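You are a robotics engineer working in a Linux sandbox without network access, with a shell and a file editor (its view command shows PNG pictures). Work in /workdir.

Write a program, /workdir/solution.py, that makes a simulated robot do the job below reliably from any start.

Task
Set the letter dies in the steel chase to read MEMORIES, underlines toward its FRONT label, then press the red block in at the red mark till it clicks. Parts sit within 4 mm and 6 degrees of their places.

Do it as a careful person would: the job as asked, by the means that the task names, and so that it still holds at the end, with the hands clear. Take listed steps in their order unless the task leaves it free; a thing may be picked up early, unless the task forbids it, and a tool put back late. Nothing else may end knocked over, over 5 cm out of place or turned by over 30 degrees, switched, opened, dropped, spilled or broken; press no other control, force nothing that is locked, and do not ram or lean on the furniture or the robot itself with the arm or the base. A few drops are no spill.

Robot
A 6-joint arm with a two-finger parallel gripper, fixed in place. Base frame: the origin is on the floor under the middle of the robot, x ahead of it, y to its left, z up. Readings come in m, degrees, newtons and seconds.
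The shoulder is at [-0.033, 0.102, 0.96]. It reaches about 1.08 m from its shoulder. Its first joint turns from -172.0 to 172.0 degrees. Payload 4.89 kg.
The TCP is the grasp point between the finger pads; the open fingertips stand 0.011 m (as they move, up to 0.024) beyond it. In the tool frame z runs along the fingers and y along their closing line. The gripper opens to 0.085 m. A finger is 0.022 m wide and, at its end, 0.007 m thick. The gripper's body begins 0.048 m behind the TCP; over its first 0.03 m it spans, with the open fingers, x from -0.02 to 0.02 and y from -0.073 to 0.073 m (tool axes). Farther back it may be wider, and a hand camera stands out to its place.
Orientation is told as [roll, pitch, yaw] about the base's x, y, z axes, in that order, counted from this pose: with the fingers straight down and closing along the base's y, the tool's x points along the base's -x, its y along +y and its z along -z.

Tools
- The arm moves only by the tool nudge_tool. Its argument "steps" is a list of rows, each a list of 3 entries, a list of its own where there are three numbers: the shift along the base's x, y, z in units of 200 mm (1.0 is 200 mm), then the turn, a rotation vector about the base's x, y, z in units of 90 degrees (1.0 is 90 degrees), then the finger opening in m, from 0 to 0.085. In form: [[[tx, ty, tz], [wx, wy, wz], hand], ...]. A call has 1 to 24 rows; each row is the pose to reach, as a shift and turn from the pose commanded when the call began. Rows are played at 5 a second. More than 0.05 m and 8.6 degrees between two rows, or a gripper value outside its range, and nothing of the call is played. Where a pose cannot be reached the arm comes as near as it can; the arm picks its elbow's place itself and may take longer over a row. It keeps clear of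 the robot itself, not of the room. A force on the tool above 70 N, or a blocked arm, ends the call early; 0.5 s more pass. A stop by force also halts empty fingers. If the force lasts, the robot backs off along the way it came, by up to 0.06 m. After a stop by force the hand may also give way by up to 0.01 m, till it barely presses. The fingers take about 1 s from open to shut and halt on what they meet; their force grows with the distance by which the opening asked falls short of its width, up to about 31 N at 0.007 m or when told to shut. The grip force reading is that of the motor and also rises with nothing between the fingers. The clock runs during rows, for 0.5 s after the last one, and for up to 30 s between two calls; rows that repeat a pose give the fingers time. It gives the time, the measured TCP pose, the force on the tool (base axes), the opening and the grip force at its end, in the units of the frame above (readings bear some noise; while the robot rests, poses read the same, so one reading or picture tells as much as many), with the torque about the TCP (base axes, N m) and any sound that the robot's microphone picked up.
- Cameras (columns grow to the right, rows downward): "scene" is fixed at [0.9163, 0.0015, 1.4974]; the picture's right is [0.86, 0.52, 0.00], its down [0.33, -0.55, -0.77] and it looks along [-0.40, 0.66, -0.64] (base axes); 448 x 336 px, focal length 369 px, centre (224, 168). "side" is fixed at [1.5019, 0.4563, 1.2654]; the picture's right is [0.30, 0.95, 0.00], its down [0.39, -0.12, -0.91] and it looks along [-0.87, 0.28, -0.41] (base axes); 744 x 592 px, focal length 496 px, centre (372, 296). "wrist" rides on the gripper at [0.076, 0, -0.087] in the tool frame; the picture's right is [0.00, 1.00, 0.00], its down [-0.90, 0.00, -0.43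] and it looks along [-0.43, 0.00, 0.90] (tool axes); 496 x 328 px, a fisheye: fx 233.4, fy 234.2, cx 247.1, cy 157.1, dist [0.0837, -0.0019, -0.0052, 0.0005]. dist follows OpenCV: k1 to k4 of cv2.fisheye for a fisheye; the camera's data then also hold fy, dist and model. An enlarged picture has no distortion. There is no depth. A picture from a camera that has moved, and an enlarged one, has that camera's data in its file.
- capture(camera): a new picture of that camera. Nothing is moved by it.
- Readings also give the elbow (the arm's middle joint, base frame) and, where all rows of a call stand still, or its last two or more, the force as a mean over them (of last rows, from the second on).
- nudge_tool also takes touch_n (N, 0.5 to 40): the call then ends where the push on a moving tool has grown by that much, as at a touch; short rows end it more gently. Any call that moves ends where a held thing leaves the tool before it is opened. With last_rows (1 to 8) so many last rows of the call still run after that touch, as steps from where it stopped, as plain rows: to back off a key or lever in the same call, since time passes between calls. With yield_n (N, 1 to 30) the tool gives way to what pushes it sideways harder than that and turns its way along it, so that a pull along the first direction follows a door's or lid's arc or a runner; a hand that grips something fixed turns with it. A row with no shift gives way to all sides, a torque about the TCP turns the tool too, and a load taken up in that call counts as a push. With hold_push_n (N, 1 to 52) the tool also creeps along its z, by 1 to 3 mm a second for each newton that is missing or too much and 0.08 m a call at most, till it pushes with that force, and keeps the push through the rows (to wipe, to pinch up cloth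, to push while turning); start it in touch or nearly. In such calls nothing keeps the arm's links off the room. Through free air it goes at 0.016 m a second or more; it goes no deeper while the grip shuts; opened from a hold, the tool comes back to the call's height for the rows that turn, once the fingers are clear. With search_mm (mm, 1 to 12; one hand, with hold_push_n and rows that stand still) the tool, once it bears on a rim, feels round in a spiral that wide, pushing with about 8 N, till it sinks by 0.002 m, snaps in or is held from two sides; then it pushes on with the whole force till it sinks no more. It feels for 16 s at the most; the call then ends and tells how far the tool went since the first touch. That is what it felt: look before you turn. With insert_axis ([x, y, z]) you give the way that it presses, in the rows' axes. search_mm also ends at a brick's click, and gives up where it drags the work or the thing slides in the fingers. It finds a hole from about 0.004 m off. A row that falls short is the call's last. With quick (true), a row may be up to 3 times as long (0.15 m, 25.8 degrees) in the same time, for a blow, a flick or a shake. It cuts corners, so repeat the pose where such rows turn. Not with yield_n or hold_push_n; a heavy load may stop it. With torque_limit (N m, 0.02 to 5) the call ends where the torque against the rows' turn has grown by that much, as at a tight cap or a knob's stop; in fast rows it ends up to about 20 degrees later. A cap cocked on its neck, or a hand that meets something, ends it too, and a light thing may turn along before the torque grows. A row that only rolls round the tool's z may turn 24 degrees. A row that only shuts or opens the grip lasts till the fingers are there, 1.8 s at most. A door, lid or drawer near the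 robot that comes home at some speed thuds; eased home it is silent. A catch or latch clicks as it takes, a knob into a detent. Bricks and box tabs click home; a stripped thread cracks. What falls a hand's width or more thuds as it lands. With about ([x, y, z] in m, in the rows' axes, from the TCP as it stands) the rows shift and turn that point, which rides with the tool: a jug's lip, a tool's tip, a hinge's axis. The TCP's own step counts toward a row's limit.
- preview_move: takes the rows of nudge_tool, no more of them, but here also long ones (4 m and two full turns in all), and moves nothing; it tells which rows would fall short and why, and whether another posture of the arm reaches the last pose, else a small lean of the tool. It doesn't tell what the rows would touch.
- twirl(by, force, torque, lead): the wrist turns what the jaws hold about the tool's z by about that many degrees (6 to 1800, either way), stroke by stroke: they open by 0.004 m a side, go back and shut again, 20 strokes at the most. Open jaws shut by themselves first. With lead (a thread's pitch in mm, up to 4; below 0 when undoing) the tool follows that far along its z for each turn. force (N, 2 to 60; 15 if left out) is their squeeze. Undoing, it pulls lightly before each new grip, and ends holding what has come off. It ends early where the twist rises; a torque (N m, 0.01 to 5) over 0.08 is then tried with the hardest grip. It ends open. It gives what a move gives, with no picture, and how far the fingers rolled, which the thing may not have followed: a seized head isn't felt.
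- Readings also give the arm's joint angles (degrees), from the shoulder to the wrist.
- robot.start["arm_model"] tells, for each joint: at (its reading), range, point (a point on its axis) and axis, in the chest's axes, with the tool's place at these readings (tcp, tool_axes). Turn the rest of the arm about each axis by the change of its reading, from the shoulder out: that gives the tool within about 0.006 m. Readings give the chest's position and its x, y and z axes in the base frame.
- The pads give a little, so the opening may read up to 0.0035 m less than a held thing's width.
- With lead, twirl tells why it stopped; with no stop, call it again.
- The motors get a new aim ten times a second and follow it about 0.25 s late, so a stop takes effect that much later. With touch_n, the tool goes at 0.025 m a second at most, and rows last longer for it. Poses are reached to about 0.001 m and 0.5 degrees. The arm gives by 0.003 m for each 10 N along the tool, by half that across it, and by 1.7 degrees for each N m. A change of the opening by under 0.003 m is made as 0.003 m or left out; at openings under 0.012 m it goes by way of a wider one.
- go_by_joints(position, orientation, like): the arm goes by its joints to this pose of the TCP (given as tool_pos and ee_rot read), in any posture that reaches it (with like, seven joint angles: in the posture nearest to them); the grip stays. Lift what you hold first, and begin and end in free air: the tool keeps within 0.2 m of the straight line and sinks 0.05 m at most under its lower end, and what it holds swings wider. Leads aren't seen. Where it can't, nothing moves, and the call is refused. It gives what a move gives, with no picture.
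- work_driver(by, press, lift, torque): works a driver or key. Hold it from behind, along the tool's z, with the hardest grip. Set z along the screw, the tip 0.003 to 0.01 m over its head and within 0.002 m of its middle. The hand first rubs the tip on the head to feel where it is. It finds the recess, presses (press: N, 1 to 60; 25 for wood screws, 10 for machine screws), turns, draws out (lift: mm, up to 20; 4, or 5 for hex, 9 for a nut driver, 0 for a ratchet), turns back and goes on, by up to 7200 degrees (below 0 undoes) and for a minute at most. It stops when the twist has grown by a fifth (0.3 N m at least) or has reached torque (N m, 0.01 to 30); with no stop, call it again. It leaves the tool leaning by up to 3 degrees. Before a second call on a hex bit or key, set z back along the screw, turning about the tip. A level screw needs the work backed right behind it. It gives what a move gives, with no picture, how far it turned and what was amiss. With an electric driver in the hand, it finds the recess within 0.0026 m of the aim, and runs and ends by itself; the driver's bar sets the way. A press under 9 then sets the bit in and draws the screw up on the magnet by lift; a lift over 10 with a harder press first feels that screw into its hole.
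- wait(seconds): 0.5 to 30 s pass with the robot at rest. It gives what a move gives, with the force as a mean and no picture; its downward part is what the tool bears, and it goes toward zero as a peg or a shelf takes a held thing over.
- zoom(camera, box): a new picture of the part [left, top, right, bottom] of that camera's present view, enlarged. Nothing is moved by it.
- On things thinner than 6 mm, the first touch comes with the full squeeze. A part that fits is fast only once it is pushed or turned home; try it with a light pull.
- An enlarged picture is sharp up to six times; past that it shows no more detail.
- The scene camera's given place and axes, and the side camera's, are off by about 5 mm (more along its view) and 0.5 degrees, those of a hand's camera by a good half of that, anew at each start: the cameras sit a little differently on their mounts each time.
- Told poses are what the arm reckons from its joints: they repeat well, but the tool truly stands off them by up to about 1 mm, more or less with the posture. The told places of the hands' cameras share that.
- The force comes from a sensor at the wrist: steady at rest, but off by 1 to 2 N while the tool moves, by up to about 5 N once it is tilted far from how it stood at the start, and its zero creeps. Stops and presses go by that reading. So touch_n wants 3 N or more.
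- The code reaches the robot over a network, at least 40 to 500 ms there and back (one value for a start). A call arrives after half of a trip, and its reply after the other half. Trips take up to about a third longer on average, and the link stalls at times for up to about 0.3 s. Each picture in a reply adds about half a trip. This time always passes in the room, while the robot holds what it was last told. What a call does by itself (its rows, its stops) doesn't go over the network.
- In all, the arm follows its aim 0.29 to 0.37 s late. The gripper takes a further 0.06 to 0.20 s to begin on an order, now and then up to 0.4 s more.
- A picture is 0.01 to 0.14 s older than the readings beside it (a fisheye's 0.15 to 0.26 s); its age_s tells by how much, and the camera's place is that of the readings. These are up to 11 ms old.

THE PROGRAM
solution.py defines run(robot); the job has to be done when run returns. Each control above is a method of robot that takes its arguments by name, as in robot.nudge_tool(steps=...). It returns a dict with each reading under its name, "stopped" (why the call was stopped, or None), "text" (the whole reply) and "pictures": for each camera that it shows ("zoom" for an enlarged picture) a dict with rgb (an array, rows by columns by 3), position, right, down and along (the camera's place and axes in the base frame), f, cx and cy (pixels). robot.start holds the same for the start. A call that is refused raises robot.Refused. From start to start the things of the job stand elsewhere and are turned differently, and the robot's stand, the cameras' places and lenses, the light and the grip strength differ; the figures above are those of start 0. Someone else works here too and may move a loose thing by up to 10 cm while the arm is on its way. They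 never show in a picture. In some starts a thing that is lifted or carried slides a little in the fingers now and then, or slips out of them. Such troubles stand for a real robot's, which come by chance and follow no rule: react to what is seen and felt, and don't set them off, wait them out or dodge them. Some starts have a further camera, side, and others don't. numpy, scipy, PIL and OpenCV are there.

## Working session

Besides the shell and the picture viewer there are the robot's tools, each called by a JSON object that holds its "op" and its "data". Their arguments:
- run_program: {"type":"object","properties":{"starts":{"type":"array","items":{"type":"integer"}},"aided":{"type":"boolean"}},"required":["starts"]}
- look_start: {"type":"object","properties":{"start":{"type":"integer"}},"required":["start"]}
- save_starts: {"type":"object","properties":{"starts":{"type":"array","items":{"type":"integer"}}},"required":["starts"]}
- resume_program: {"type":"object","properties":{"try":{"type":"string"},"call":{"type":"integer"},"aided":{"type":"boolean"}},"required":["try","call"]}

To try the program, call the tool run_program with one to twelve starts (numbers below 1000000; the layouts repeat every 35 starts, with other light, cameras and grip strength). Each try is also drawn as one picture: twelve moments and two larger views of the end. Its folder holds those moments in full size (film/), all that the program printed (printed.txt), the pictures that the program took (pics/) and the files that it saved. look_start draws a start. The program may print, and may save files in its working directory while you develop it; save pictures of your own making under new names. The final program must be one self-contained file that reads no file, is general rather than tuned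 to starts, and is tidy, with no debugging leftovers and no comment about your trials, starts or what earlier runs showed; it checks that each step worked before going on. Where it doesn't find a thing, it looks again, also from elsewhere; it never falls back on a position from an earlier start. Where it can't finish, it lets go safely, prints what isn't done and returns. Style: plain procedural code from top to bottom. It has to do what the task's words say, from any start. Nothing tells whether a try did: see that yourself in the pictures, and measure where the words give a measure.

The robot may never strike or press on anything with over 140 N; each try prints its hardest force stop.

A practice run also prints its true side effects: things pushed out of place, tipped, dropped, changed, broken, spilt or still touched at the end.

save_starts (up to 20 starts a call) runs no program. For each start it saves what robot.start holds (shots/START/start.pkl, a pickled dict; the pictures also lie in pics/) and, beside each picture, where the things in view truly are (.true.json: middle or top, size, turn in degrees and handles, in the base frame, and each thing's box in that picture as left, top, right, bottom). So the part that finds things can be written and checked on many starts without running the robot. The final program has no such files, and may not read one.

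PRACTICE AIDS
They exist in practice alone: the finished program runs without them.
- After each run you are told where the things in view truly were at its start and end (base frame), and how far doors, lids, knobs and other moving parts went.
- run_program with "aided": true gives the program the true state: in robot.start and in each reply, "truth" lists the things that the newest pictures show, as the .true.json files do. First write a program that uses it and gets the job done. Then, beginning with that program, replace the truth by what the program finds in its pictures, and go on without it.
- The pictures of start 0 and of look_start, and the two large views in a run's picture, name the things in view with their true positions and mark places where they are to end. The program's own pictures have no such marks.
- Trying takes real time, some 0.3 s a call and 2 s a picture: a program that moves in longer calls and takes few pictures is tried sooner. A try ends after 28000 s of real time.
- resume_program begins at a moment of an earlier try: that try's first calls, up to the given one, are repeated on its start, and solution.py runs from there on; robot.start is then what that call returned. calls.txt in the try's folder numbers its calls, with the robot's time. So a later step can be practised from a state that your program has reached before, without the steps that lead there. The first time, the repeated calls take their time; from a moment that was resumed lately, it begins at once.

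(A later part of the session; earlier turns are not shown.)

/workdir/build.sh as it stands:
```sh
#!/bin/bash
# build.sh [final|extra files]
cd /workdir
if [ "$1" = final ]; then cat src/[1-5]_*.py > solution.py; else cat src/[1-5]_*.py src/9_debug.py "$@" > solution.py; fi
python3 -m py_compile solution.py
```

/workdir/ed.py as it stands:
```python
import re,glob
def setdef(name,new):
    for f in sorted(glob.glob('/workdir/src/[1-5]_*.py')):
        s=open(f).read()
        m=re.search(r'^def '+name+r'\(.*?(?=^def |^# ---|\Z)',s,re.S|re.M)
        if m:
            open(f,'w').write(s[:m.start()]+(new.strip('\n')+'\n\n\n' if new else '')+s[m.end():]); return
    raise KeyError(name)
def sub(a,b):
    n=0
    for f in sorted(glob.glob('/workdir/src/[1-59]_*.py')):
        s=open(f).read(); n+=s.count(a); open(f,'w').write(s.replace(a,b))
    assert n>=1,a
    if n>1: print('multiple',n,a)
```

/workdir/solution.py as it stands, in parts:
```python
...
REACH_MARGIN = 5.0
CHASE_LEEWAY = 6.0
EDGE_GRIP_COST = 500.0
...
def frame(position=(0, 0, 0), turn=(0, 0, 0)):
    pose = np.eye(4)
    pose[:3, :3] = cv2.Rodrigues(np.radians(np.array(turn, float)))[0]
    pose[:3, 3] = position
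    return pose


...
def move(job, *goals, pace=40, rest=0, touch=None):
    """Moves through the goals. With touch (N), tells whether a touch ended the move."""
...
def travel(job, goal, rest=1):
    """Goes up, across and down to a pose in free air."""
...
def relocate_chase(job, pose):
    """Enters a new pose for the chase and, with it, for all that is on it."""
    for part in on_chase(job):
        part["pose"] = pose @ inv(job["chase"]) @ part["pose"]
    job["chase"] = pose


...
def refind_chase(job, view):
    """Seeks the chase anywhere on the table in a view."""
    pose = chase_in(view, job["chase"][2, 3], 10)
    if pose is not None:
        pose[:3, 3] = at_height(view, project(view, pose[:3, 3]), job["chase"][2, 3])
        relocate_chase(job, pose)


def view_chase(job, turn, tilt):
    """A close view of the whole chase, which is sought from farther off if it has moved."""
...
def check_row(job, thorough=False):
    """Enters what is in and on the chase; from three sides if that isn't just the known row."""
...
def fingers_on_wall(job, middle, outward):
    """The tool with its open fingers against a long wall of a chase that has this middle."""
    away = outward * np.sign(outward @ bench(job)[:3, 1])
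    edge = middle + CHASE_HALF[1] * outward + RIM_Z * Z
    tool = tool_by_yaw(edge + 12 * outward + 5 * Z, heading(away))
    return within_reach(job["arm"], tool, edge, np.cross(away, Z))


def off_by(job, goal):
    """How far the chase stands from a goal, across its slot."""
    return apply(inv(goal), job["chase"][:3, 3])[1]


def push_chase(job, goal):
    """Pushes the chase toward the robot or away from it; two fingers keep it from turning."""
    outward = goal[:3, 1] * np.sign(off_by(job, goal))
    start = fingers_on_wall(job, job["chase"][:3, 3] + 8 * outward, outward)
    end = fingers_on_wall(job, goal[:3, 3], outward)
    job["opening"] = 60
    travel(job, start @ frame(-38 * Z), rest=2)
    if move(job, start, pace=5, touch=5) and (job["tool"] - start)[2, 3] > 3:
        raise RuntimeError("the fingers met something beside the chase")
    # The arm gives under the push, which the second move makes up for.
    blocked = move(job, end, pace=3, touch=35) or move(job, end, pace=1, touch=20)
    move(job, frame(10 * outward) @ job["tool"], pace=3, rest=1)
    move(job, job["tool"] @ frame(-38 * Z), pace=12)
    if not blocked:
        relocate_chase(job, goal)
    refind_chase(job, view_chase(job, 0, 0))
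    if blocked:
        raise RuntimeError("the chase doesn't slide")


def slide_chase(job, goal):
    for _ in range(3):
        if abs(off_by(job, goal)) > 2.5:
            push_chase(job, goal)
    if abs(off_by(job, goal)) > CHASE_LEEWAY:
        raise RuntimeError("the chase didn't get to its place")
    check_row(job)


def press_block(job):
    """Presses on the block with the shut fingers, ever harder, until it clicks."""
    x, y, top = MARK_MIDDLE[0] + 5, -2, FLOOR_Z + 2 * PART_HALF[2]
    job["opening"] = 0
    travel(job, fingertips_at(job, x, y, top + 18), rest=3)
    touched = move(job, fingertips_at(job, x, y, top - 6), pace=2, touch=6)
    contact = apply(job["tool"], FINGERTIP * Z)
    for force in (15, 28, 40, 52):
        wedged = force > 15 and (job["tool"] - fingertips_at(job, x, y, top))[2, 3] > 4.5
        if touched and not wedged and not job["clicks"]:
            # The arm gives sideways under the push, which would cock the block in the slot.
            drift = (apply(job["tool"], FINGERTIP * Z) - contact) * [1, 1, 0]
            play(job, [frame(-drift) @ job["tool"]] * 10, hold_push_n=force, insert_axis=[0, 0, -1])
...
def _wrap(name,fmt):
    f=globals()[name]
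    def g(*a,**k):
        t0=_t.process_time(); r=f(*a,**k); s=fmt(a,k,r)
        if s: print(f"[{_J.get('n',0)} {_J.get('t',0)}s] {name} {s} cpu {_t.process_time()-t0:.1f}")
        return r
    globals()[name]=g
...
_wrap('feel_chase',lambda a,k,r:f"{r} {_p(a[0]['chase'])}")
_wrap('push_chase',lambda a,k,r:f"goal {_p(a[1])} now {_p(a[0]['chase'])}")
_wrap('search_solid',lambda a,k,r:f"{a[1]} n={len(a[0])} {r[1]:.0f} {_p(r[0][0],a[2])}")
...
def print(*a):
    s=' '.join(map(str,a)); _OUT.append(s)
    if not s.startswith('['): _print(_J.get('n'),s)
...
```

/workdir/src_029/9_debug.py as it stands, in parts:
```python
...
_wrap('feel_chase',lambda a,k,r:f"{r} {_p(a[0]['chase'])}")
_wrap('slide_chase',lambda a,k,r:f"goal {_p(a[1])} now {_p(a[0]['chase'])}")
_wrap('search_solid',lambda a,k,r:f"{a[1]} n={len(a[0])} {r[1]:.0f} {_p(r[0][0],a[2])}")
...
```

View /workdir/runs/030_start3059/film.png

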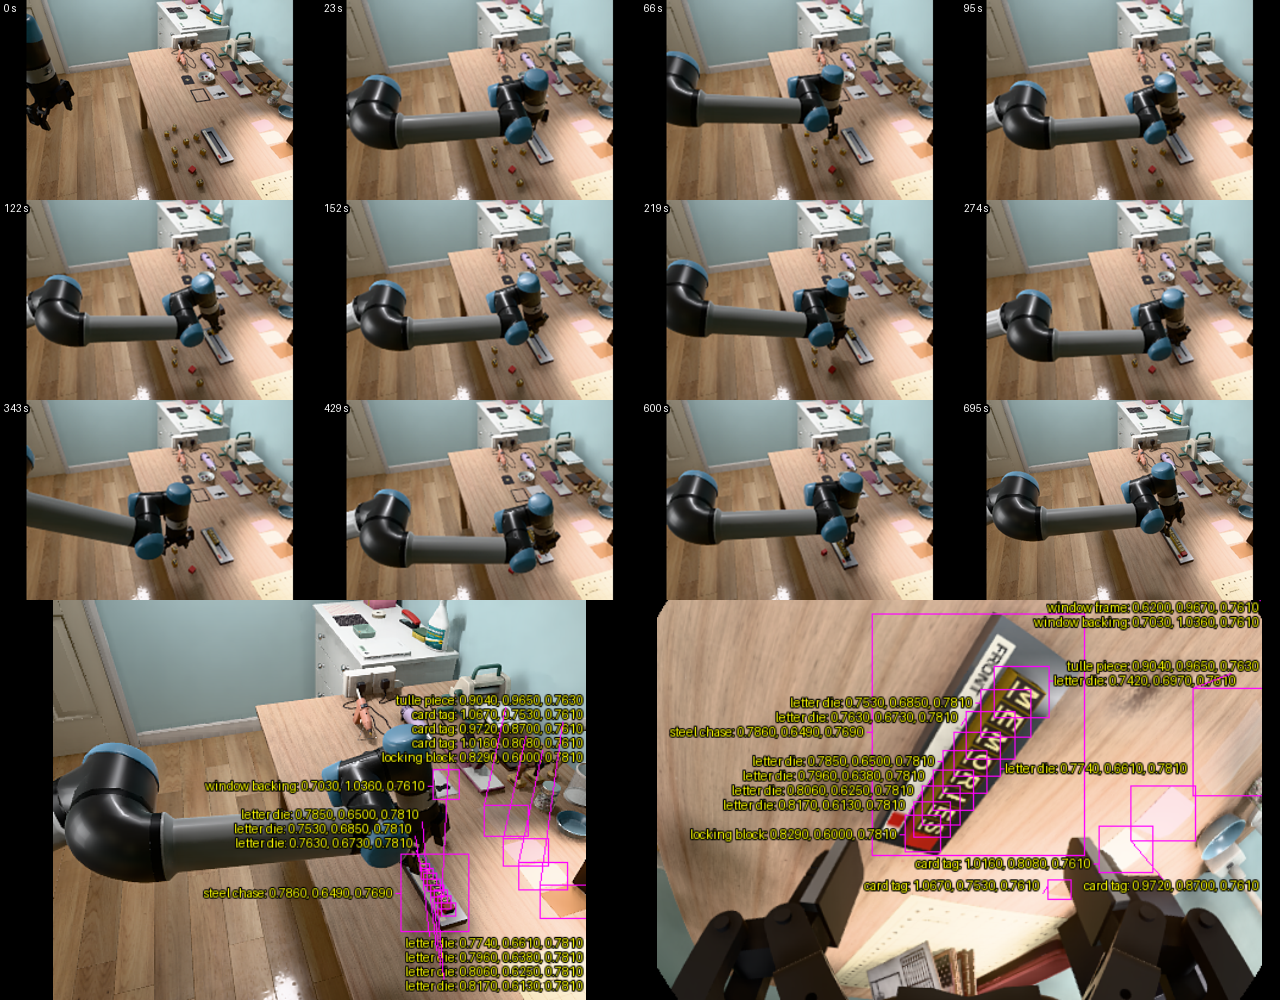

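```bash
cd /workdir && python3 - <<'EOF'
from ed import *
setdef('push_chase','')
setdef('slide_chase', '''
def slide_chase(job, goal):
    """Slides the chase toward the robot or away from it; two fingers keep it from turning."""
    outward = goal[:3, 1] * np.sign(off_by(job, goal))
    start = fingers_on_wall(job, job["chase"][:3, 3] + 8 * outward, outward)
    end = fingers_on_wall(job, goal[:3, 3], outward)
    job["opening"] = 60
    travel(job, start @ frame(-38 * Z), rest=2)
    if move(job, start, pace=5, touch=5) and (job["tool"] - start)[2, 3] > 3:
        raise RuntimeError("the fingers met something beside the chase")
    # The arm gives under the push, which the second move makes up for.
    blocked = move(job, end, pace=3, touch=35) or move(job, end, pace=1, touch=20)
    move(job, frame(10 * outward) @ job["tool"], pace=3, rest=1)
    move(job, job["tool"] @ frame(-38 * Z), pace=12)
    if not blocked:
        relocate_chase(job, goal)
    refind_chase(job, view_chase(job, 0, 0))
    if abs(off_by(job, goal)) > CHASE_LEEWAY:
        raise RuntimeError("the chase didn't slide to its place")
    check_row(job)
''')
sub("CHASE_LEEWAY = 6.0","CHASE_LEEWAY = 5.0")
sub("_wrap('push_chase'","_wrap('slide_chase'")
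EOF
./build.sh final && awk 'length>100{print FILENAME": "FNR}' solution.py; grep -n -i -E "debug|harness|truth|open\(|pickle|start [0-9]|run [0-9]" solution.py; python3 -m pyflakes solution.py 2>&1 | head; wc -l solution.py
python3 - <<'EOF'
import ast,re
s=open('/workdir/solution.py').read()
t=ast.parse(s)
names=[n.name for n in t.body if isinstance(n,ast.FunctionDef)]
for n in t.body:
    if isinstance(n,ast.Assign):
        for x in ast.walk(n.targets[0]):
            if isinstance(x,ast.Name): names.append(x.id)
print([n for n in names if len(re.findall(r'\b'+n+r'\b',s))<2])
# unused locals / args
for f in ast.walk(t):
    if isinstance(f,ast.FunctionDef):
        st={x.id for x in ast.walk(f) if isinstance(x,ast.Name) and isinstance(x.ctx,ast.Store)}|{a.arg for a in f.args.args}
        ld={x.id for x in ast.walk(f) if isinstance(x,ast.Name) and isinstance(x.ctx,ast.Load)}
        u=st-ld-{'_'}
        if u: print(f.name,u)
EOF
cp solution.py final_031.py
python3 -c "
for k,l in enumerate([11,14,29,33,21,1,25,3,8,17,27,31]): print(3220+35*k+l, end=', ')
print(3220%35)"
```

```text
python3.13: No module named pyflakes
1555 solution.py
['run']
3231, 3269, 3319, 3358, 3381, 3396, 3455, 3468, 3508, 3552, 3597, 3636, 0
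```

{"op": "run_program", "data": {"starts": [3231,3269,3319,3358,3381,3396,3455,3468,3508,3552,3597,3636]}}

```text
start 3231: the program ran to its end; ended at 1830 s after 827 calls; force stops 0; side effects: none; picture: runs/031_start3231/film.png
truly, at the start (base frame, m): steel chase middle [0.795, 0.627, 0.769], turned -64.0 degrees; letter die middle [0.721, 0.481, 0.773], turned -7.0 degrees; letter die middle [0.717, 0.564, 0.773], turned -97.0 degrees; letter die middle [0.569, 0.647, 0.773], turned -114.0 degrees; letter die middle [0.681, 0.595, 0.773], turned 48.0 degrees; letter die middle [0.661, 0.552, 0.773], turned -76.0 degrees; letter die middle [0.799, 0.408, 0.773], turned -112.0 degrees; letter die middle [0.775, 0.495, 0.773], turned 143.0 degrees; letter die middle [0.633, 0.651, 0.773], turned -21.0 degrees; locking block middle [0.838, 0.439, 0.768], turned -132.0 degrees
truly, at the end (base frame, m): steel chase middle [0.794, 0.627, 0.769], turned -64.0 degrees; letter die middle [0.766, 0.685, 0.781], turned -64.0 degrees; letter die middle [0.773, 0.671, 0.781], turned -64.0 degrees; letter die middle [0.78, 0.656, 0.781], turned -64.0 degrees; letter die middle [0.787, 0.642, 0.781], turned -64.0 degrees; letter die middle [0.794, 0.628, 0.781], turned -64.0 degrees; letter die middle [0.801, 0.613, 0.781], turned -64.0 degrees; letter die middle [0.808, 0.599, 0.781], turned -64.0 degrees; letter die middle [0.814, 0.584, 0.781], turned -64.0 degrees; locking block middle [0.823, 0.568, 0.781], turned 116.0 degrees; card tag middle [1.03, 0.814, 0.761], turned -48.0 degrees; card tag middle [0.981, 0.872, 0.761], turned -42.0 degrees; card tag middle [1.085, 0.763, 0.761], turned -43.0 degrees; window frame middle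 [0.623, 0.942, 0.761], turned -49.0 degrees; tulle piece middle [0.907, 0.962, 0.763], its own corners [[0.836, 0.969, 0.76], [0.917, 0.897, 0.76], [0.976, 0.954, 0.76], [0.895, 1.025, 0.76]], 100% lying open; window backing middle [0.701, 1.017, 0.761], turned -44.0 degrees
truly, parts that move: large tulle bow knot turns from 0 (shut) to 188 (open) degrees: 0 at the start, 0 to 0 on the way, 0 at the end; album cover turns from 0 (shut) to 255 (open) degrees: 24.8 at the start, 24.8 to 24.8 on the way, 24.8 at the end; striped album page turns from 0 (shut) to 255 (open) degrees: 9.3 at the start, 9.3 to 9.3 on the way, 9.3 at the end; small tulle bow knot turns from 0 (shut) to 188 (open) degrees: -0 at the start, -0 to -0 on the way, -0 at the end; flowered album page turns from 0 (shut) to 255 (open) degrees: 9.6 at the start, 9.6 to 9.6 on the way, 9.6 at the end; dotted album page turns from 0 (shut) to 255 (open) degrees: 2.8 at the start, 2.8 to 2.8 on the way, 2.8 at the end
Looking again, as a part has slipped out of the fingers.
Looking again, as a part has slipped out of the fingers.
Looking again, as a part has slipped out of the fingers.
Looking again, as the fallen die is no longer where it was.
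Looking again, as there is no way to grip the fallen die.
Looking again, as there is no way to grip the fallen die.
Looking again, as there is no way to grip the fallen die.
Looking again, as there is no way to grip the fallen die.
Looking again, as there is no way to grip the fallen die.
Looking again, as there is no way to grip the fallen die.
Looking again, as there is no way to grip the fallen die.
Looking again, as the fallen die is no longer where it was.
Looking again, as there is no way to grip the fallen die.
Looking again, as there is no way to grip the fallen die.
Looking again, as there is no way to grip the fallen die.
Done: the chase reads MEMORIES and the red block has clicked in.

start 3269: the program ran to its end; ended at 588 s after 285 calls; force stops 0; side effects: none; picture: runs/031_start3269/film.png
truly, at the start (base frame, m): steel chase middle [0.786, 0.649, 0.769], turned -48.0 degrees; letter die middle [0.771, 0.44, 0.773], turned -47.0 degrees; letter die middle [0.743, 0.584, 0.773], turned -103.0 degrees; letter die middle [0.658, 0.606, 0.773], turned -46.0 degrees; letter die middle [0.692, 0.652, 0.773], turned 79.0 degrees; letter die middle [0.561, 0.612, 0.773], turned 115.0 degrees; letter die middle [0.651, 0.48, 0.773], turned -135.0 degrees; letter die middle [0.628, 0.541, 0.773], turned 56.0 degrees; letter die middle [0.579, 0.663, 0.773], turned 4.0 degrees; locking block middle [0.726, 0.487, 0.768], turned 71.0 degrees
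truly, at the end (base frame, m): steel chase middle [0.787, 0.649, 0.769], turned -48.0 degrees; letter die middle [0.765, 0.673, 0.781], turned -48.0 degrees; letter die middle [0.754, 0.685, 0.781], turned -48.0 degrees; letter die middle [0.743, 0.697, 0.781], turned -48.0 degrees; letter die middle [0.776, 0.662, 0.781], turned -48.0 degrees; letter die middle [0.786, 0.65, 0.781], turned -48.0 degrees; letter die middle [0.797, 0.638, 0.781], turned -48.0 degrees; letter die middle [0.807, 0.626, 0.781], turned -48.0 degrees; letter die middle [0.818, 0.614, 0.781], turned -48.0 degrees; locking block middle [0.83, 0.601, 0.781], turned 133.0 degrees; card tag middle [1.016, 0.808, 0.761], turned -52.0 degrees; card tag middle [0.971, 0.87, 0.761], turned -46.0 degrees; card tag middle [1.067, 0.753, 0.761], turned -47.0 degrees; window frame middle [0.62, 0.967, 0.761], turned -53.0 degrees; tulle piece middle [0.904, 0.965, 0.763], its own corners [[0.834, 0.977, 0.76], [0.909, 0.9, 0.76], [0.972, 0.952, 0.76], [0.898, 1.03, 0.76]], 100% lying open; window backing middle [0.703, 1.036, 0.761], turned -48.0 degrees
truly, parts that move: album cover turns from 0 (shut) to 255 (open) degrees: 24.8 at the start, 24.8 to 24.8 on the way, 24.8 at the end; large tulle bow knot turns from 0 (shut) to 188 (open) degrees: 0 at the start, 0 to 0 on the way, 0 at the end; striped album page turns from 0 (shut) to 255 (open) degrees: 9.3 at the start, 9.3 to 9.3 on the way, 9.3 at the end; flowered album page turns from 0 (shut) to 255 (open) degrees: 9.6 at the start, 9.6 to 9.6 on the way, 9.6 at the end
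Done: the chase reads MEMORIES and the red block has clicked in.

start 3319: the program ran to its end; ended at 411 s after 193 calls; force stops 0; side effects: none; picture: runs/031_start3319/film.png
truly, at the start (base frame, m): steel chase middle [0.722, 0.469, 0.769], turned 146.0 degrees; letter die middle [0.678, 0.244, 0.773], turned -99.0 degrees; letter die middle [0.622, 0.436, 0.773], turned 99.0 degrees; letter die middle [0.497, 0.513, 0.773], turned -66.0 degrees; letter die middle [0.638, 0.361, 0.773], turned 10.0 degrees; letter die middle [0.59, 0.408, 0.773], turned -80.0 degrees; letter die middle [0.612, 0.267, 0.773], turned -128.0 degrees; letter die middle [0.718, 0.302, 0.773], turned 136.0 degrees; letter die middle [0.598, 0.599, 0.773], turned -41.0 degrees; locking block middle [0.795, 0.281, 0.768], turned 84.0 degrees
truly, at the end (base frame, m): steel chase middle [0.722, 0.469, 0.769], turned 146.0 degrees; letter die middle [0.75, 0.45, 0.781], turned 146.0 degrees; letter die middle [0.763, 0.441, 0.781], turned 146.0 degrees; letter die middle [0.776, 0.433, 0.781], turned 146.0 degrees; letter die middle [0.736, 0.459, 0.781], turned 146.0 degrees; letter die middle [0.723, 0.469, 0.781], turned 146.0 degrees; letter die middle [0.71, 0.478, 0.781], turned 146.0 degrees; letter die middle [0.697, 0.487, 0.781], turned 146.0 degrees; letter die middle [0.684, 0.496, 0.781], turned 146.0 degrees; locking block middle [0.669, 0.506, 0.781], turned 146.0 degrees; card tag middle [0.948, 0.644, 0.761], turned -50.0 degrees; card tag middle [0.901, 0.704, 0.761], turned -44.0 degrees; card tag middle [1.001, 0.59, 0.761], turned -45.0 degrees; tulle piece middle [0.83, 0.796, 0.763], its own corners [[0.76, 0.806, 0.76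], [0.838, 0.732, 0.76], [0.899, 0.786, 0.76], [0.821, 0.86, 0.76]], 100% lying open; window frame middle [0.546, 0.787, 0.761], turned -51.0 degrees; window backing middle [0.627, 0.859, 0.761], turned -46.0 degrees
truly, parts that move: album cover turns from 0 (shut) to 255 (open) degrees: 24.8 at the start, 24.8 to 24.8 on the way, 24.8 at the end; striped album page turns from 0 (shut) to 255 (open) degrees: 9.3 at the start, 9.3 to 9.3 on the way, 9.3 at the end; flowered album page turns from 0 (shut) to 255 (open) degrees: 9.6 at the start, 9.6 to 9.6 on the way, 9.6 at the end; dotted album page turns from 0 (shut) to 255 (open) degrees: 2.8 at the start, 2.8 to 2.8 on the way, 2.8 at the end
Done: the chase reads MEMORIES and the red block has clicked in.

start 3358: the program ran to its end; ended at 442 s after 191 calls; force stops 0; side effects: none; picture: runs/031_start3358/film.png
truly, at the start (base frame, m): steel chase middle [0.636, 0.668, 0.769], turned -25.0 degrees; letter die middle [0.61, 0.509, 0.773], turned 117.0 degrees; letter die middle [0.713, 0.536, 0.773], turned 70.0 degrees; letter die middle [0.44, 0.681, 0.773], turned -6.0 degrees; letter die middle [0.745, 0.562, 0.773], turned 64.0 degrees; letter die middle [0.609, 0.566, 0.773], turned -56.0 degrees; letter die middle [0.769, 0.464, 0.773], turned -126.0 degrees; letter die middle [0.542, 0.535, 0.773], turned 128.0 degrees; letter die middle [0.504, 0.711, 0.773], turned -37.0 degrees; locking block middle [0.812, 0.556, 0.773], turned -21.0 degrees
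truly, at the end (base frame, m): steel chase middle [0.636, 0.668, 0.769], turned -25.0 degrees; letter die middle [0.577, 0.696, 0.781], turned -25.0 degrees; letter die middle [0.592, 0.689, 0.781], turned -25.0 degrees; letter die middle [0.606, 0.682, 0.781], turned -25.0 degrees; letter die middle [0.621, 0.675, 0.781], turned -25.0 degrees; letter die middle [0.635, 0.668, 0.781], turned -25.0 degrees; letter die middle [0.649, 0.661, 0.781], turned -25.0 degrees; letter die middle [0.664, 0.655, 0.781], turned -25.0 degrees; letter die middle [0.678, 0.648, 0.781], turned -25.0 degrees; locking block middle [0.695, 0.64, 0.781], turned 154.0 degrees; card tag middle [0.882, 0.864, 0.761], turned -44.0 degrees; card tag middle [0.829, 0.919, 0.761], turned -38.0 degrees; window frame middle [0.467, 0.967, 0.761], turned -45.0 degrees; card tag middle [0.94, 0.816, 0.761], turned -39.0 degrees; tulle piece middle [0.749, 1.004, 0.763], its own corners [[0.678, 1.007, 0.76], [0.763, 0.94, 0.76], [0.818, 1.001, 0.76], [0.734, 1.067, 0.76]], 100% lying open; window backing middle [0.54, 1.046, 0.761], turned -40.0 degrees
truly, parts that move: album cover turns from 0 (shut) to 255 (open) degrees: 24.8 at the start, 24.8 to 24.8 on the way, 24.8 at the end
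Done: the chase reads MEMORIES and the red block has clicked in.

start 3381: the program ran to its end; ended at 390 s after 187 calls; force stops 0; side effects: none; picture: runs/031_start3381/film.png
truly, at the start (base frame, m): steel chase middle [0.757, 0.557, 0.769], turned -84.0 degrees; letter die middle [0.674, 0.416, 0.773], turned -158.0 degrees; letter die middle [0.614, 0.531, 0.773], turned -63.0 degrees; letter die middle [0.528, 0.573, 0.773], turned 26.0 degrees; letter die middle [0.696, 0.456, 0.773], turned -87.0 degrees; letter die middle [0.581, 0.507, 0.773], turned -59.0 degrees; letter die middle [0.789, 0.318, 0.773], turned 20.0 degrees; letter die middle [0.717, 0.376, 0.773], turned 115.0 degrees; letter die middle [0.634, 0.63, 0.773], turned 8.0 degrees; locking block middle [0.831, 0.394, 0.773], turned -39.0 degrees
truly, at the end (base frame, m): steel chase middle [0.757, 0.557, 0.769], turned -84.0 degrees; letter die middle [0.75, 0.622, 0.781], turned -84.0 degrees; letter die middle [0.752, 0.606, 0.781], turned -84.0 degrees; letter die middle [0.754, 0.59, 0.781], turned -84.0 degrees; letter die middle [0.755, 0.574, 0.781], turned -84.0 degrees; letter die middle [0.757, 0.558, 0.781], turned -84.0 degrees; letter die middle [0.758, 0.542, 0.781], turned -84.0 degrees; letter die middle [0.76, 0.526, 0.781], turned -84.0 degrees; letter die middle [0.761, 0.51, 0.781], turned -84.0 degrees; locking block middle [0.763, 0.492, 0.781], turned 96.0 degrees; card tag middle [0.986, 0.717, 0.761], turned -53.0 degrees; card tag middle [0.942, 0.779, 0.761], turned -47.0 degrees; card tag middle [1.036, 0.661, 0.761], turned -48.0 degrees; tulle piece middle [0.876, 0.876, 0.763], its own corners [[0.806, 0.889, 0.76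], [0.88, 0.811, 0.76], [0.944, 0.862, 0.76], [0.871, 0.94, 0.76]], 100% lying open; window frame middle [0.592, 0.881, 0.761], turned -54.0 degrees; window backing middle [0.676, 0.949, 0.761], turned -49.0 degrees
truly, parts that move: album cover turns from 0 (shut) to 255 (open) degrees: 24.8 at the start, 24.8 to 24.8 on the way, 24.8 at the end; striped album page turns from 0 (shut) to 255 (open) degrees: 9.3 at the start, 9.3 to 9.3 on the way, 9.3 at the end; flowered album page turns from 0 (shut) to 255 (open) degrees: 9.6 at the start, 9.6 to 9.6 on the way, 9.6 at the end; dotted album page turns from 0 (shut) to 255 (open) degrees: 2.8 at the start, 2.8 to 2.8 on the way, 2.8 at the end
Done: the chase reads MEMORIES and the red block has clicked in.

start 3396: the program ran to its end; ended at 426 s after 207 calls; force stops 0; side effects: none; picture: runs/031_start3396/film.png
truly, at the start (base frame, m): steel chase middle [0.767, 0.545, 0.769], turned -40.0 degrees; letter die middle [0.831, 0.419, 0.773], turned -55.0 degrees; letter die middle [0.657, 0.458, 0.773], turned -73.0 degrees; letter die middle [0.615, 0.672, 0.773], turned -44.0 degrees; letter die middle [0.811, 0.385, 0.773], turned 59.0 degrees; letter die middle [0.634, 0.56, 0.773], turned 58.0 degrees; letter die middle [0.875, 0.469, 0.773], turned -130.0 degrees; letter die middle [0.608, 0.481, 0.773], turned 156.0 degrees; letter die middle [0.626, 0.626, 0.773], turned 5.0 degrees; locking block middle [0.739, 0.436, 0.768], turned -43.0 degrees
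truly, at the end (base frame, m): steel chase middle [0.767, 0.545, 0.769], turned -40.0 degrees; letter die middle [0.718, 0.587, 0.781], turned -40.0 degrees; letter die middle [0.73, 0.576, 0.781], turned -40.0 degrees; letter die middle [0.742, 0.566, 0.781], turned -40.0 degrees; letter die middle [0.754, 0.556, 0.781], turned -40.0 degrees; letter die middle [0.766, 0.545, 0.781], turned -40.0 degrees; letter die middle [0.779, 0.535, 0.781], turned -40.0 degrees; letter die middle [0.791, 0.525, 0.781], turned -40.0 degrees; letter die middle [0.803, 0.514, 0.781], turned -40.0 degrees; locking block middle [0.817, 0.503, 0.781], turned 139.0 degrees; card tag middle [0.986, 0.777, 0.761], turned -44.0 degrees; card tag middle [1.033, 0.717, 0.761], turned -50.0 degrees; window frame middle [0.631, 0.86, 0.761], turned -51.0 degrees; card tag middle [1.086, 0.664, 0.761], turned -45.0 degrees; tulle piece middle [0.915, 0.87, 0.763], its own corners [[0.844, 0.879, 0.76], [0.923, 0.805, 0.76], [0.984, 0.86, 0.76], [0.906, 0.934, 0.76]], 100% lying open; window backing middle [0.711, 0.933, 0.761], turned -46.0 degrees
Done: the chase reads MEMORIES and the red block has clicked in.

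start 3455: the program ran to its end; ended at 665 s after 312 calls; force stops 0; side effects: none; picture: runs/031_start3455/film.png
truly, at the start (base frame, m): steel chase middle [0.753, 0.594, 0.769], turned -42.0 degrees; letter die middle [0.715, 0.486, 0.773], turned -30.0 degrees; letter die middle [0.637, 0.567, 0.773], turned -24.0 degrees; letter die middle [0.532, 0.53, 0.773], turned -37.0 degrees; letter die middle [0.701, 0.54, 0.773], turned 61.0 degrees; letter die middle [0.57, 0.646, 0.773], turned -25.0 degrees; letter die middle [0.677, 0.431, 0.773], turned -111.0 degrees; letter die middle [0.6, 0.607, 0.773], turned 83.0 degrees; letter die middle [0.62, 0.67, 0.773], turned -21.0 degrees; locking block middle [0.842, 0.459, 0.773], turned -80.0 degrees
truly, at the end (base frame, m): steel chase middle [0.752, 0.594, 0.769], turned -42.0 degrees; letter die middle [0.704, 0.637, 0.781], turned -42.0 degrees; letter die middle [0.716, 0.627, 0.781], turned -42.0 degrees; letter die middle [0.728, 0.616, 0.781], turned -42.0 degrees; letter die middle [0.74, 0.605, 0.781], turned -42.0 degrees; letter die middle [0.752, 0.595, 0.781], turned -42.0 degrees; letter die middle [0.764, 0.584, 0.781], turned -42.0 degrees; letter die middle [0.776, 0.574, 0.781], turned -42.0 degrees; letter die middle [0.787, 0.563, 0.781], turned -42.0 degrees; locking block middle [0.801, 0.551, 0.781], turned 138.0 degrees; card tag middle [0.976, 0.762, 0.761], turned -53.0 degrees; card tag middle [0.932, 0.824, 0.761], turned -47.0 degrees; card tag middle [1.026, 0.706, 0.761], turned -48.0 degrees; tulle piece middle [0.865, 0.92, 0.763], its own corners [[0.795, 0.933, 0.76], [0.869, 0.855, 0.76], [0.933, 0.906, 0.76], [0.859, 0.984, 0.76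]], 100% lying open; window frame middle [0.581, 0.924, 0.761], turned -54.0 degrees; large tulle bow middle [1.111, 0.415, 0.956], its own corners [[1.141, 0.365, 0.947], [1.102, 0.424, 0.978], [1.09, 0.435, 0.924], [1.082, 0.46, 0.932]], 33% lying open
truly, parts that move: large tulle bow knot turns from 0 (shut) to 188 (open) degrees: 0 at the start, 0 to 0 on the way, 0 at the end; album cover turns from 0 (shut) to 255 (open) degrees: 24.8 at the start, 24.8 to 24.8 on the way, 24.8 at the end; striped album page turns from 0 (shut) to 255 (open) degrees: 9.3 at the start, 9.3 to 9.3 on the way, 9.3 at the end; flowered album page turns from 0 (shut) to 255 (open) degrees: 9.6 at the start, 9.6 to 9.6 on the way, 9.6 at the end; dotted album page turns from 0 (shut) to 255 (open) degrees: 2.8 at the start, 2.8 to 2.8 on the way, 2.8 at the end
Looking again, as a part has slipped out of the fingers.
Looking again, as a part has slipped out of the fingers.
Done: the chase reads MEMORIES and the red block has clicked in.

start 3468: the program ran to its end; ended at 376 s after 193 calls; force stops 0; side effects: none; picture: runs/031_start3468/film.png
truly, at the start (base frame, m): steel chase middle [0.791, 0.5, 0.769], turned -29.0 degrees; letter die middle [0.714, 0.337, 0.773], turned -3.0 degrees; letter die middle [0.631, 0.473, 0.773], turned 97.0 degrees; letter die middle [0.545, 0.475, 0.773], turned -31.0 degrees; letter die middle [0.679, 0.443, 0.773], turned 64.0 degrees; letter die middle [0.617, 0.594, 0.773], turned -53.0 degrees; letter die middle [0.761, 0.363, 0.773], turned -145.0 degrees; letter die middle [0.596, 0.534, 0.773], turned 129.0 degrees; letter die middle [0.604, 0.664, 0.773], turned -28.0 degrees; locking block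 middle [0.791, 0.327, 0.773], turned -17.0 degrees
truly, at the end (base frame, m): steel chase middle [0.791, 0.5, 0.769], turned -29.0 degrees; letter die middle [0.735, 0.532, 0.781], turned -29.0 degrees; letter die middle [0.748, 0.524, 0.781], turned -29.0 degrees; letter die middle [0.762, 0.516, 0.781], turned -29.0 degrees; letter die middle [0.776, 0.508, 0.781], turned -29.0 degrees; letter die middle [0.791, 0.501, 0.781], turned -29.0 degrees; letter die middle [0.804, 0.493, 0.781], turned -29.0 degrees; letter die middle [0.818, 0.485, 0.781], turned -29.0 degrees; letter die middle [0.833, 0.477, 0.781], turned -29.0 degrees; locking block middle [0.848, 0.469, 0.781], turned -29.0 degrees; card tag middle [0.987, 0.728, 0.761], turned -47.0 degrees; card tag middle [1.043, 0.678, 0.761], turned -42.0 degrees; card tag middle [0.937, 0.786, 0.761], turned -41.0 degrees; large tulle bow middle [1.158, 0.397, 0.956], its own corners [[1.192, 0.35, 0.947], [1.147, 0.404, 0.978], [1.134, 0.414, 0.924], [1.124, 0.439, 0.932]], 33% lying open; tulle piece middle [0.861, 0.874, 0.763], its own corners [[0.79, 0.88, 0.76], [0.872, 0.81, 0.76], [0.93, 0.868, 0.76], [0.849, 0.938, 0.76]], 100% lying open; card tag middle [1.174, 0.411, 0.825], turned -55.0 degrees
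truly, parts that move: album cover turns from 0 (shut) to 255 (open) degrees: 24.8 at the start, 24.8 to 24.8 on the way, 24.8 at the end; striped album page turns from 0 (shut) to 255 (open) degrees: 9.3 at the start, 9.3 to 9.3 on the way, 9.3 at the end; flowered album page turns from 0 (shut) to 255 (open) degrees: 9.6 at the start, 9.6 to 9.6 on the way, 9.6 at the end; dotted album page turns from 0 (shut) to 255 (open) degrees: 2.8 at the start, 2.8 to 2.8 on the way, 2.8 at the end
Looking again, as the fingers missed the E.
Done: the chase reads MEMORIES and the red block has clicked in.

start 3508: the program ran to its end; ended at 476 s after 213 calls; force stops 0; side effects: none; picture: runs/031_start3508/film.png
truly, at the start (base frame, m): steel chase middle [0.567, 0.596, 0.769], turned -56.0 degrees; letter die middle [0.546, 0.423, 0.773], turned -28.0 degrees; letter die middle [0.442, 0.579, 0.773], turned 140.0 degrees; letter die middle [0.439, 0.673, 0.773], turned -58.0 degrees; letter die middle [0.525, 0.462, 0.773], turned 56.0 degrees; letter die middle [0.337, 0.591, 0.773], turned -82.0 degrees; letter die middle [0.706, 0.478, 0.773], turned -71.0 degrees; letter die middle [0.483, 0.429, 0.773], turned 151.0 degrees; letter die middle [0.403, 0.607, 0.773], turned -15.0 degrees; locking block middle [0.587, 0.459, 0.773], turned -52.0 degrees
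truly, at the end (base frame, m): steel chase middle [0.567, 0.596, 0.769], turned -56.0 degrees; letter die middle [0.548, 0.624, 0.781], turned -56.0 degrees; letter die middle [0.54, 0.637, 0.781], turned -56.0 degrees; letter die middle [0.53, 0.65, 0.781], turned -56.0 degrees; letter die middle [0.557, 0.61, 0.781], turned -56.0 degrees; letter die middle [0.566, 0.597, 0.781], turned -56.0 degrees; letter die middle [0.575, 0.584, 0.781], turned -56.0 degrees; letter die middle [0.584, 0.571, 0.781], turned -56.0 degrees; letter die middle [0.593, 0.557, 0.781], turned -56.0 degrees; locking block middle [0.602, 0.542, 0.781], turned 124.0 degrees; card tag middle [0.74, 0.836, 0.761], turned -41.0 degrees; card tag middle [0.801, 0.793, 0.761], turned -36.0 degrees; card tag middle [0.683, 0.888, 0.761], turned -35.0 degrees; tulle piece middle [0.598, 0.967, 0.763], its own corners [[0.527, 0.965, 0.76], [0.616, 0.904, 0.76], [0.667, 0.968, 0.76], [0.578, 1.029, 0.76]], 100% lying open; window frame middle [0.319, 0.91, 0.761], turned -42.0 degrees; album cover middle [0.972, 0.486, 0.86], turned to 24.8 degrees (shut 0.0, open 255.0)
truly, parts that move: album cover turns from 0 (shut) to 255 (open) degrees: 24.8 at the start, 24.8 to 24.8 on the way, 24.8 at the end
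Looking again, as the fallen die is no longer where it was.
Done: the chase reads MEMORIES and the red block has clicked in.

start 3552: the program ran to its end; ended at 536 s after 206 calls; force stops 0; side effects: none; picture: runs/031_start3552/film.png
truly, at the start (base frame, m): steel chase middle [0.641, 0.555, 0.769], turned -40.0 degrees; letter die middle [0.682, 0.371, 0.773], turned -32.0 degrees; letter die middle [0.59, 0.503, 0.773], turned -48.0 degrees; letter die middle [0.478, 0.475, 0.773], turned -44.0 degrees; letter die middle [0.621, 0.469, 0.773], turned -103.0 degrees; letter die middle [0.497, 0.597, 0.773], turned -77.0 degrees; letter die middle [0.646, 0.431, 0.773], turned -155.0 degrees; letter die middle [0.713, 0.421, 0.773], turned 160.0 degrees; letter die middle [0.53, 0.63, 0.773], turned -26.0 degrees; locking block middle [0.648, 0.334, 0.768], turned -82.0 degrees
truly, at the end (base frame, m): steel chase middle [0.641, 0.555, 0.769], turned -40.0 degrees; letter die middle [0.616, 0.576, 0.781], turned -40.0 degrees; letter die middle [0.603, 0.586, 0.781], turned -40.0 degrees; letter die middle [0.591, 0.596, 0.781], turned -40.0 degrees; letter die middle [0.628, 0.566, 0.781], turned -40.0 degrees; letter die middle [0.64, 0.555, 0.781], turned -40.0 degrees; letter die middle [0.653, 0.545, 0.781], turned -40.0 degrees; letter die middle [0.665, 0.535, 0.781], turned -40.0 degrees; letter die middle [0.677, 0.525, 0.781], turned -40.0 degrees; locking block middle [0.691, 0.514, 0.781], turned 140.0 degrees; card tag middle [0.859, 0.778, 0.761], turned -44.0 degrees; card tag middle [0.906, 0.718, 0.761], turned -50.0 degrees; window frame middle [0.503, 0.857, 0.761], turned -51.0 degrees; card tag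 middle [0.96, 0.666, 0.761], turned -45.0 degrees; tulle piece middle [0.787, 0.87, 0.763], its own corners [[0.716, 0.878, 0.76], [0.795, 0.805, 0.76], [0.856, 0.86, 0.76], [0.777, 0.934, 0.76]], 100% lying open; window backing middle [0.582, 0.93, 0.761], turned -46.0 degrees
truly, parts that move: album cover turns from 0 (shut) to 255 (open) degrees: 24.8 at the start, 24.8 to 24.8 on the way, 24.8 at the end; striped album page turns from 0 (shut) to 255 (open) degrees: 9.3 at the start, 9.3 to 9.3 on the way, 9.3 at the end; flowered album page turns from 0 (shut) to 255 (open) degrees: 9.6 at the start, 9.6 to 9.6 on the way, 9.6 at the end
Looking again, as the fingers missed the O.
Done: the chase reads MEMORIES and the red block has clicked in.

start 3597: the program ran to its end; ended at 466 s after 229 calls; force stops 0; side effects: none; picture: runs/031_start3597/film.png
truly, at the start (base frame, m): steel chase middle [0.568, 0.681, 0.769], turned -54.0 degrees; letter die middle [0.527, 0.492, 0.773], turned -12.0 degrees; letter die middle [0.494, 0.621, 0.773], turned -70.0 degrees; letter die middle [0.352, 0.776, 0.773], turned 93.0 degrees; letter die middle [0.527, 0.594, 0.773], turned 3.0 degrees; letter die middle [0.436, 0.614, 0.773], turned -15.0 degrees; letter die middle [0.68, 0.611, 0.773], turned 67.0 degrees; letter die middle [0.577, 0.555, 0.773], turned 120.0 degrees; letter die middle [0.428, 0.757, 0.773], turned -138.0 degrees; locking block middle [0.692, 0.518, 0.768], turned 10.0 degrees
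truly, at the end (base frame, m): steel chase middle [0.603, 0.725, 0.769], turned -54.0 degrees; letter die middle [0.564, 0.777, 0.781], turned -54.0 degrees; letter die middle [0.574, 0.764, 0.781], turned -54.0 degrees; letter die middle [0.583, 0.751, 0.781], turned -54.0 degrees; letter die middle [0.593, 0.739, 0.781], turned -54.0 degrees; letter die middle [0.602, 0.726, 0.781], turned -54.0 degrees; letter die middle [0.612, 0.713, 0.781], turned -54.0 degrees; letter die middle [0.621, 0.7, 0.781], turned -54.0 degrees; letter die middle [0.63, 0.687, 0.781], turned -54.0 degrees; locking block middle [0.641, 0.672, 0.781], turned -53.0 degrees; card tag middle [0.779, 0.894, 0.761], turned -42.0 degrees; card tag middle [0.724, 0.947, 0.761], turned -36.0 degrees; card tag middle [0.839, 0.849, 0.761], turned -37.0 degrees; tulle piece middle [0.64, 1.028, 0.763], its own corners [[0.569, 1.027, 0.76], [0.657, 0.965, 0.76], [0.71, 1.028, 0.76], [0.622, 1.09, 0.76]], 100% lying open; window frame middle [0.36, 0.979, 0.761], turned -43.0 degrees; window backing middle [0.43, 1.061, 0.761], turned -38.0 degrees
truly, parts that move: album cover turns from 0 (shut) to 255 (open) degrees: 24.8 at the start, 24.8 to 24.8 on the way, 24.8 at the end; striped album page turns from 0 (shut) to 255 (open) degrees: 9.3 at the start, 9.3 to 9.3 on the way, 9.3 at the end; flowered album page turns from 0 (shut) to 255 (open) degrees: 9.6 at the start, 9.6 to 9.6 on the way, 9.6 at the end; dotted album page turns from 0 (shut) to 255 (open) degrees: 2.8 at the start, 2.8 to 2.8 on the way, 2.8 at the end
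Done: the chase reads MEMORIES and the red block has clicked in.

start 3636: the program ran to its end; ended at 537 s after 278 calls; force stops 0; side effects: none; picture: runs/031_start3636/film.png
truly, at the start (base frame, m): steel chase middle [0.761, 0.425, 0.769], turned -46.0 degrees; letter die middle [0.859, 0.256, 0.773], turned 147.0 degrees; letter die middle [0.673, 0.517, 0.773], turned -74.0 degrees; letter die middle [0.523, 0.39, 0.773], turned -83.0 degrees; letter die middle [0.71, 0.382, 0.773], turned 15.0 degrees; letter die middle [0.648, 0.413, 0.773], turned 98.0 degrees; letter die middle [0.746, 0.31, 0.773], turned -157.0 degrees; letter die middle [0.592, 0.371, 0.773], turned -36.0 degrees; letter die middle [0.604, 0.594, 0.773], turned -115.0 degrees; locking block middle [0.798, 0.228, 0.773], turned -25.0 degrees
truly, at the end (base frame, m): steel chase middle [0.761, 0.425, 0.769], turned -46.0 degrees; letter die middle [0.716, 0.472, 0.781], turned -46.0 degrees; letter die middle [0.727, 0.46, 0.781], turned -46.0 degrees; letter die middle [0.738, 0.448, 0.781], turned -46.0 degrees; letter die middle [0.749, 0.437, 0.781], turned -46.0 degrees; letter die middle [0.76, 0.425, 0.781], turned -46.0 degrees; letter die middle [0.771, 0.414, 0.781], turned -46.0 degrees; letter die middle [0.782, 0.402, 0.781], turned -46.0 degrees; letter die middle [0.794, 0.391, 0.781], turned -46.0 degrees; locking block middle [0.806, 0.378, 0.781], turned -47.0 degrees; card tag middle [0.962, 0.624, 0.761], turned -48.0 degrees; card tag middle [0.913, 0.682, 0.761], turned -42.0 degrees; card tag middle [1.017, 0.573, 0.761], turned -43.0 degrees; tulle piece middle [0.839, 0.772, 0.763], its own corners [[0.768, 0.779,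 0.76], [0.848, 0.708, 0.76], [0.908, 0.764, 0.76], [0.827, 0.836, 0.76]], 100% lying open; window frame middle [0.555, 0.752, 0.761], turned -49.0 degrees; window backing middle [0.633, 0.827, 0.761], turned -44.0 degrees
truly, parts that move: album cover turns from 0 (shut) to 255 (open) degrees: 24.8 at the start, 24.8 to 24.8 on the way, 24.8 at the end; striped album page turns from 0 (shut) to 255 (open) degrees: 9.3 at the start, 9.3 to 9.3 on the way, 9.3 at the end
Looking again, as a part has slipped out of the fingers.
Looking again, as a part has slipped out of the fingers.
Looking again, as the fingers missed the E.
Done: the chase reads MEMORIES and the red block has clicked in.
```

```bash
cd /workdir && cmp solution.py final_031.py && echo "solution.py == final_031.py"; cat pics.py; sed -n 1,60p runs/031_start3597/calls.txt | tr '\n' ';'; echo; ls runs/031_start3597 runs/031_start3597/pics | head -60
```

```text
solution.py == final_031.py
# pics.py RUN call call ... -> m.jpg of the zooms taken at these calls
import sys,glob,cv2,numpy as np
d=glob.glob(f'runs/{sys.argv[1]}')[0]
calls=[int(l.split()[0]) for l in open(d+'/calls.txt') if l[0].isdigit() and l.split()[3]=='zoom']
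fs=sorted(glob.glob(d+'/pics/*_zoom.png'),key=lambda f:int(f.split('/')[-1].split('_')[0]))
m=dict(zip(calls,fs)); ims=[]
for c in map(int,sys.argv[2:]):
    im=cv2.resize(cv2.imread(m[c]),(340,340),interpolation=cv2.INTER_AREA); cv2.putText(im,str(c),(6,24),0,0.8,(255,255,255),2); ims.append(im)
while len(ims)%4: ims.append(0*ims[0])
cv2.imwrite('m.jpg',np.vstack([np.hstack(ims[i:i+4]) for i in range(0,len(ims),4)]),[1,90])
1 0.1 s zoom;2 5.6 s nudge_tool;3 5.7 s zoom;4 10.7 s nudge_tool;5 10.8 s zoom;6 14.6 s nudge_tool;7 14.7 s zoom;8 19.1 s nudge_tool;9 19.2 s zoom;10 22.9 s nudge_tool;11 23.0 s zoom;12 26.6 s nudge_tool;13 30.9 s nudge_tool;14 32.6 s nudge_tool;15 34.3 s nudge_tool;16 38.8 s nudge_tool;17 40.5 s nudge_tool;18 42.2 s nudge_tool;19 46.7 s nudge_tool;20 48.4 s nudge_tool;21 48.5 s zoom;22 54.0 s nudge_tool;23 54.1 s zoom;24 59.1 s nudge_tool;25 59.1 s zoom;26 62.9 s nudge_tool;27 63.0 s zoom;28 67.4 s nudge_tool;29 67.5 s zoom;30 70.9 s nudge_tool;31 71.0 s zoom;32 74.3 s nudge_tool;33 77.7 s nudge_tool;34 79.1 s nudge_tool;35 82.5 s nudge_tool;36 82.6 s zoom;37 85.5 s nudge_tool;38 85.6 s zoom;39 90.1 s nudge_tool;40 90.1 s zoom;41 97.7 s nudge_tool;42 97.9 s zoom;43 100.9 s zoom;44 102.0 s zoom;45 106.6 s nudge_tool;46 106.6 s zoom;47 108.1 s zoom;48 109.5 s zoom;49 117.7 s nudge_tool;50 119.2 s nudge_tool;51 119.3 s zoom;52 125.0 s nudge_tool;53 125.0 s zoom;54 127.1 s nudge_tool;55 129.1 s nudge_tool;56 130.4 s nudge_tool;57 133.3 s nudge_tool;58 133.4 s zoom;59 136.3 s nudge_tool;60 139.5 s nudge_tool;
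runs/031_start3597:
calls.txt
film
film.png
pics
printed.txt
solution.py

runs/031_start3597/pics:
000_scene.json
000_scene.png
000_side.json
000_side.png
000_wrist.json
000_wrist.png
001_zoom.json
001_zoom.png
004_zoom.json
004_zoom.png
007_zoom.json
007_zoom.png
009_zoom.json
009_zoom.png
012_zoom.json
012_zoom.png
014_zoom.json
014_zoom.png
028_zoom.json
028_zoom.png
031_zoom.json
031_zoom.png
034_zoom.json
034_zoom.png
036_zoom.json
036_zoom.png
039_zoom.json
039_zoom.png
041_zoom.json
041_zoom.png
048_zoom.json
048_zoom.png
050_zoom.json
050_zoom.png
053_zoom.json
053_zoom.png
056_zoom.json
056_zoom.png
057_zoom.json
057_zoom.png
058_zoom.json
058_zoom.png
061_zoom.json
061_zoom.png
062_zoom.json
062_zoom.png
063_zoom.json
063_zoom.png
067_zoom.json
067_zoom.png
070_zoom.json
```

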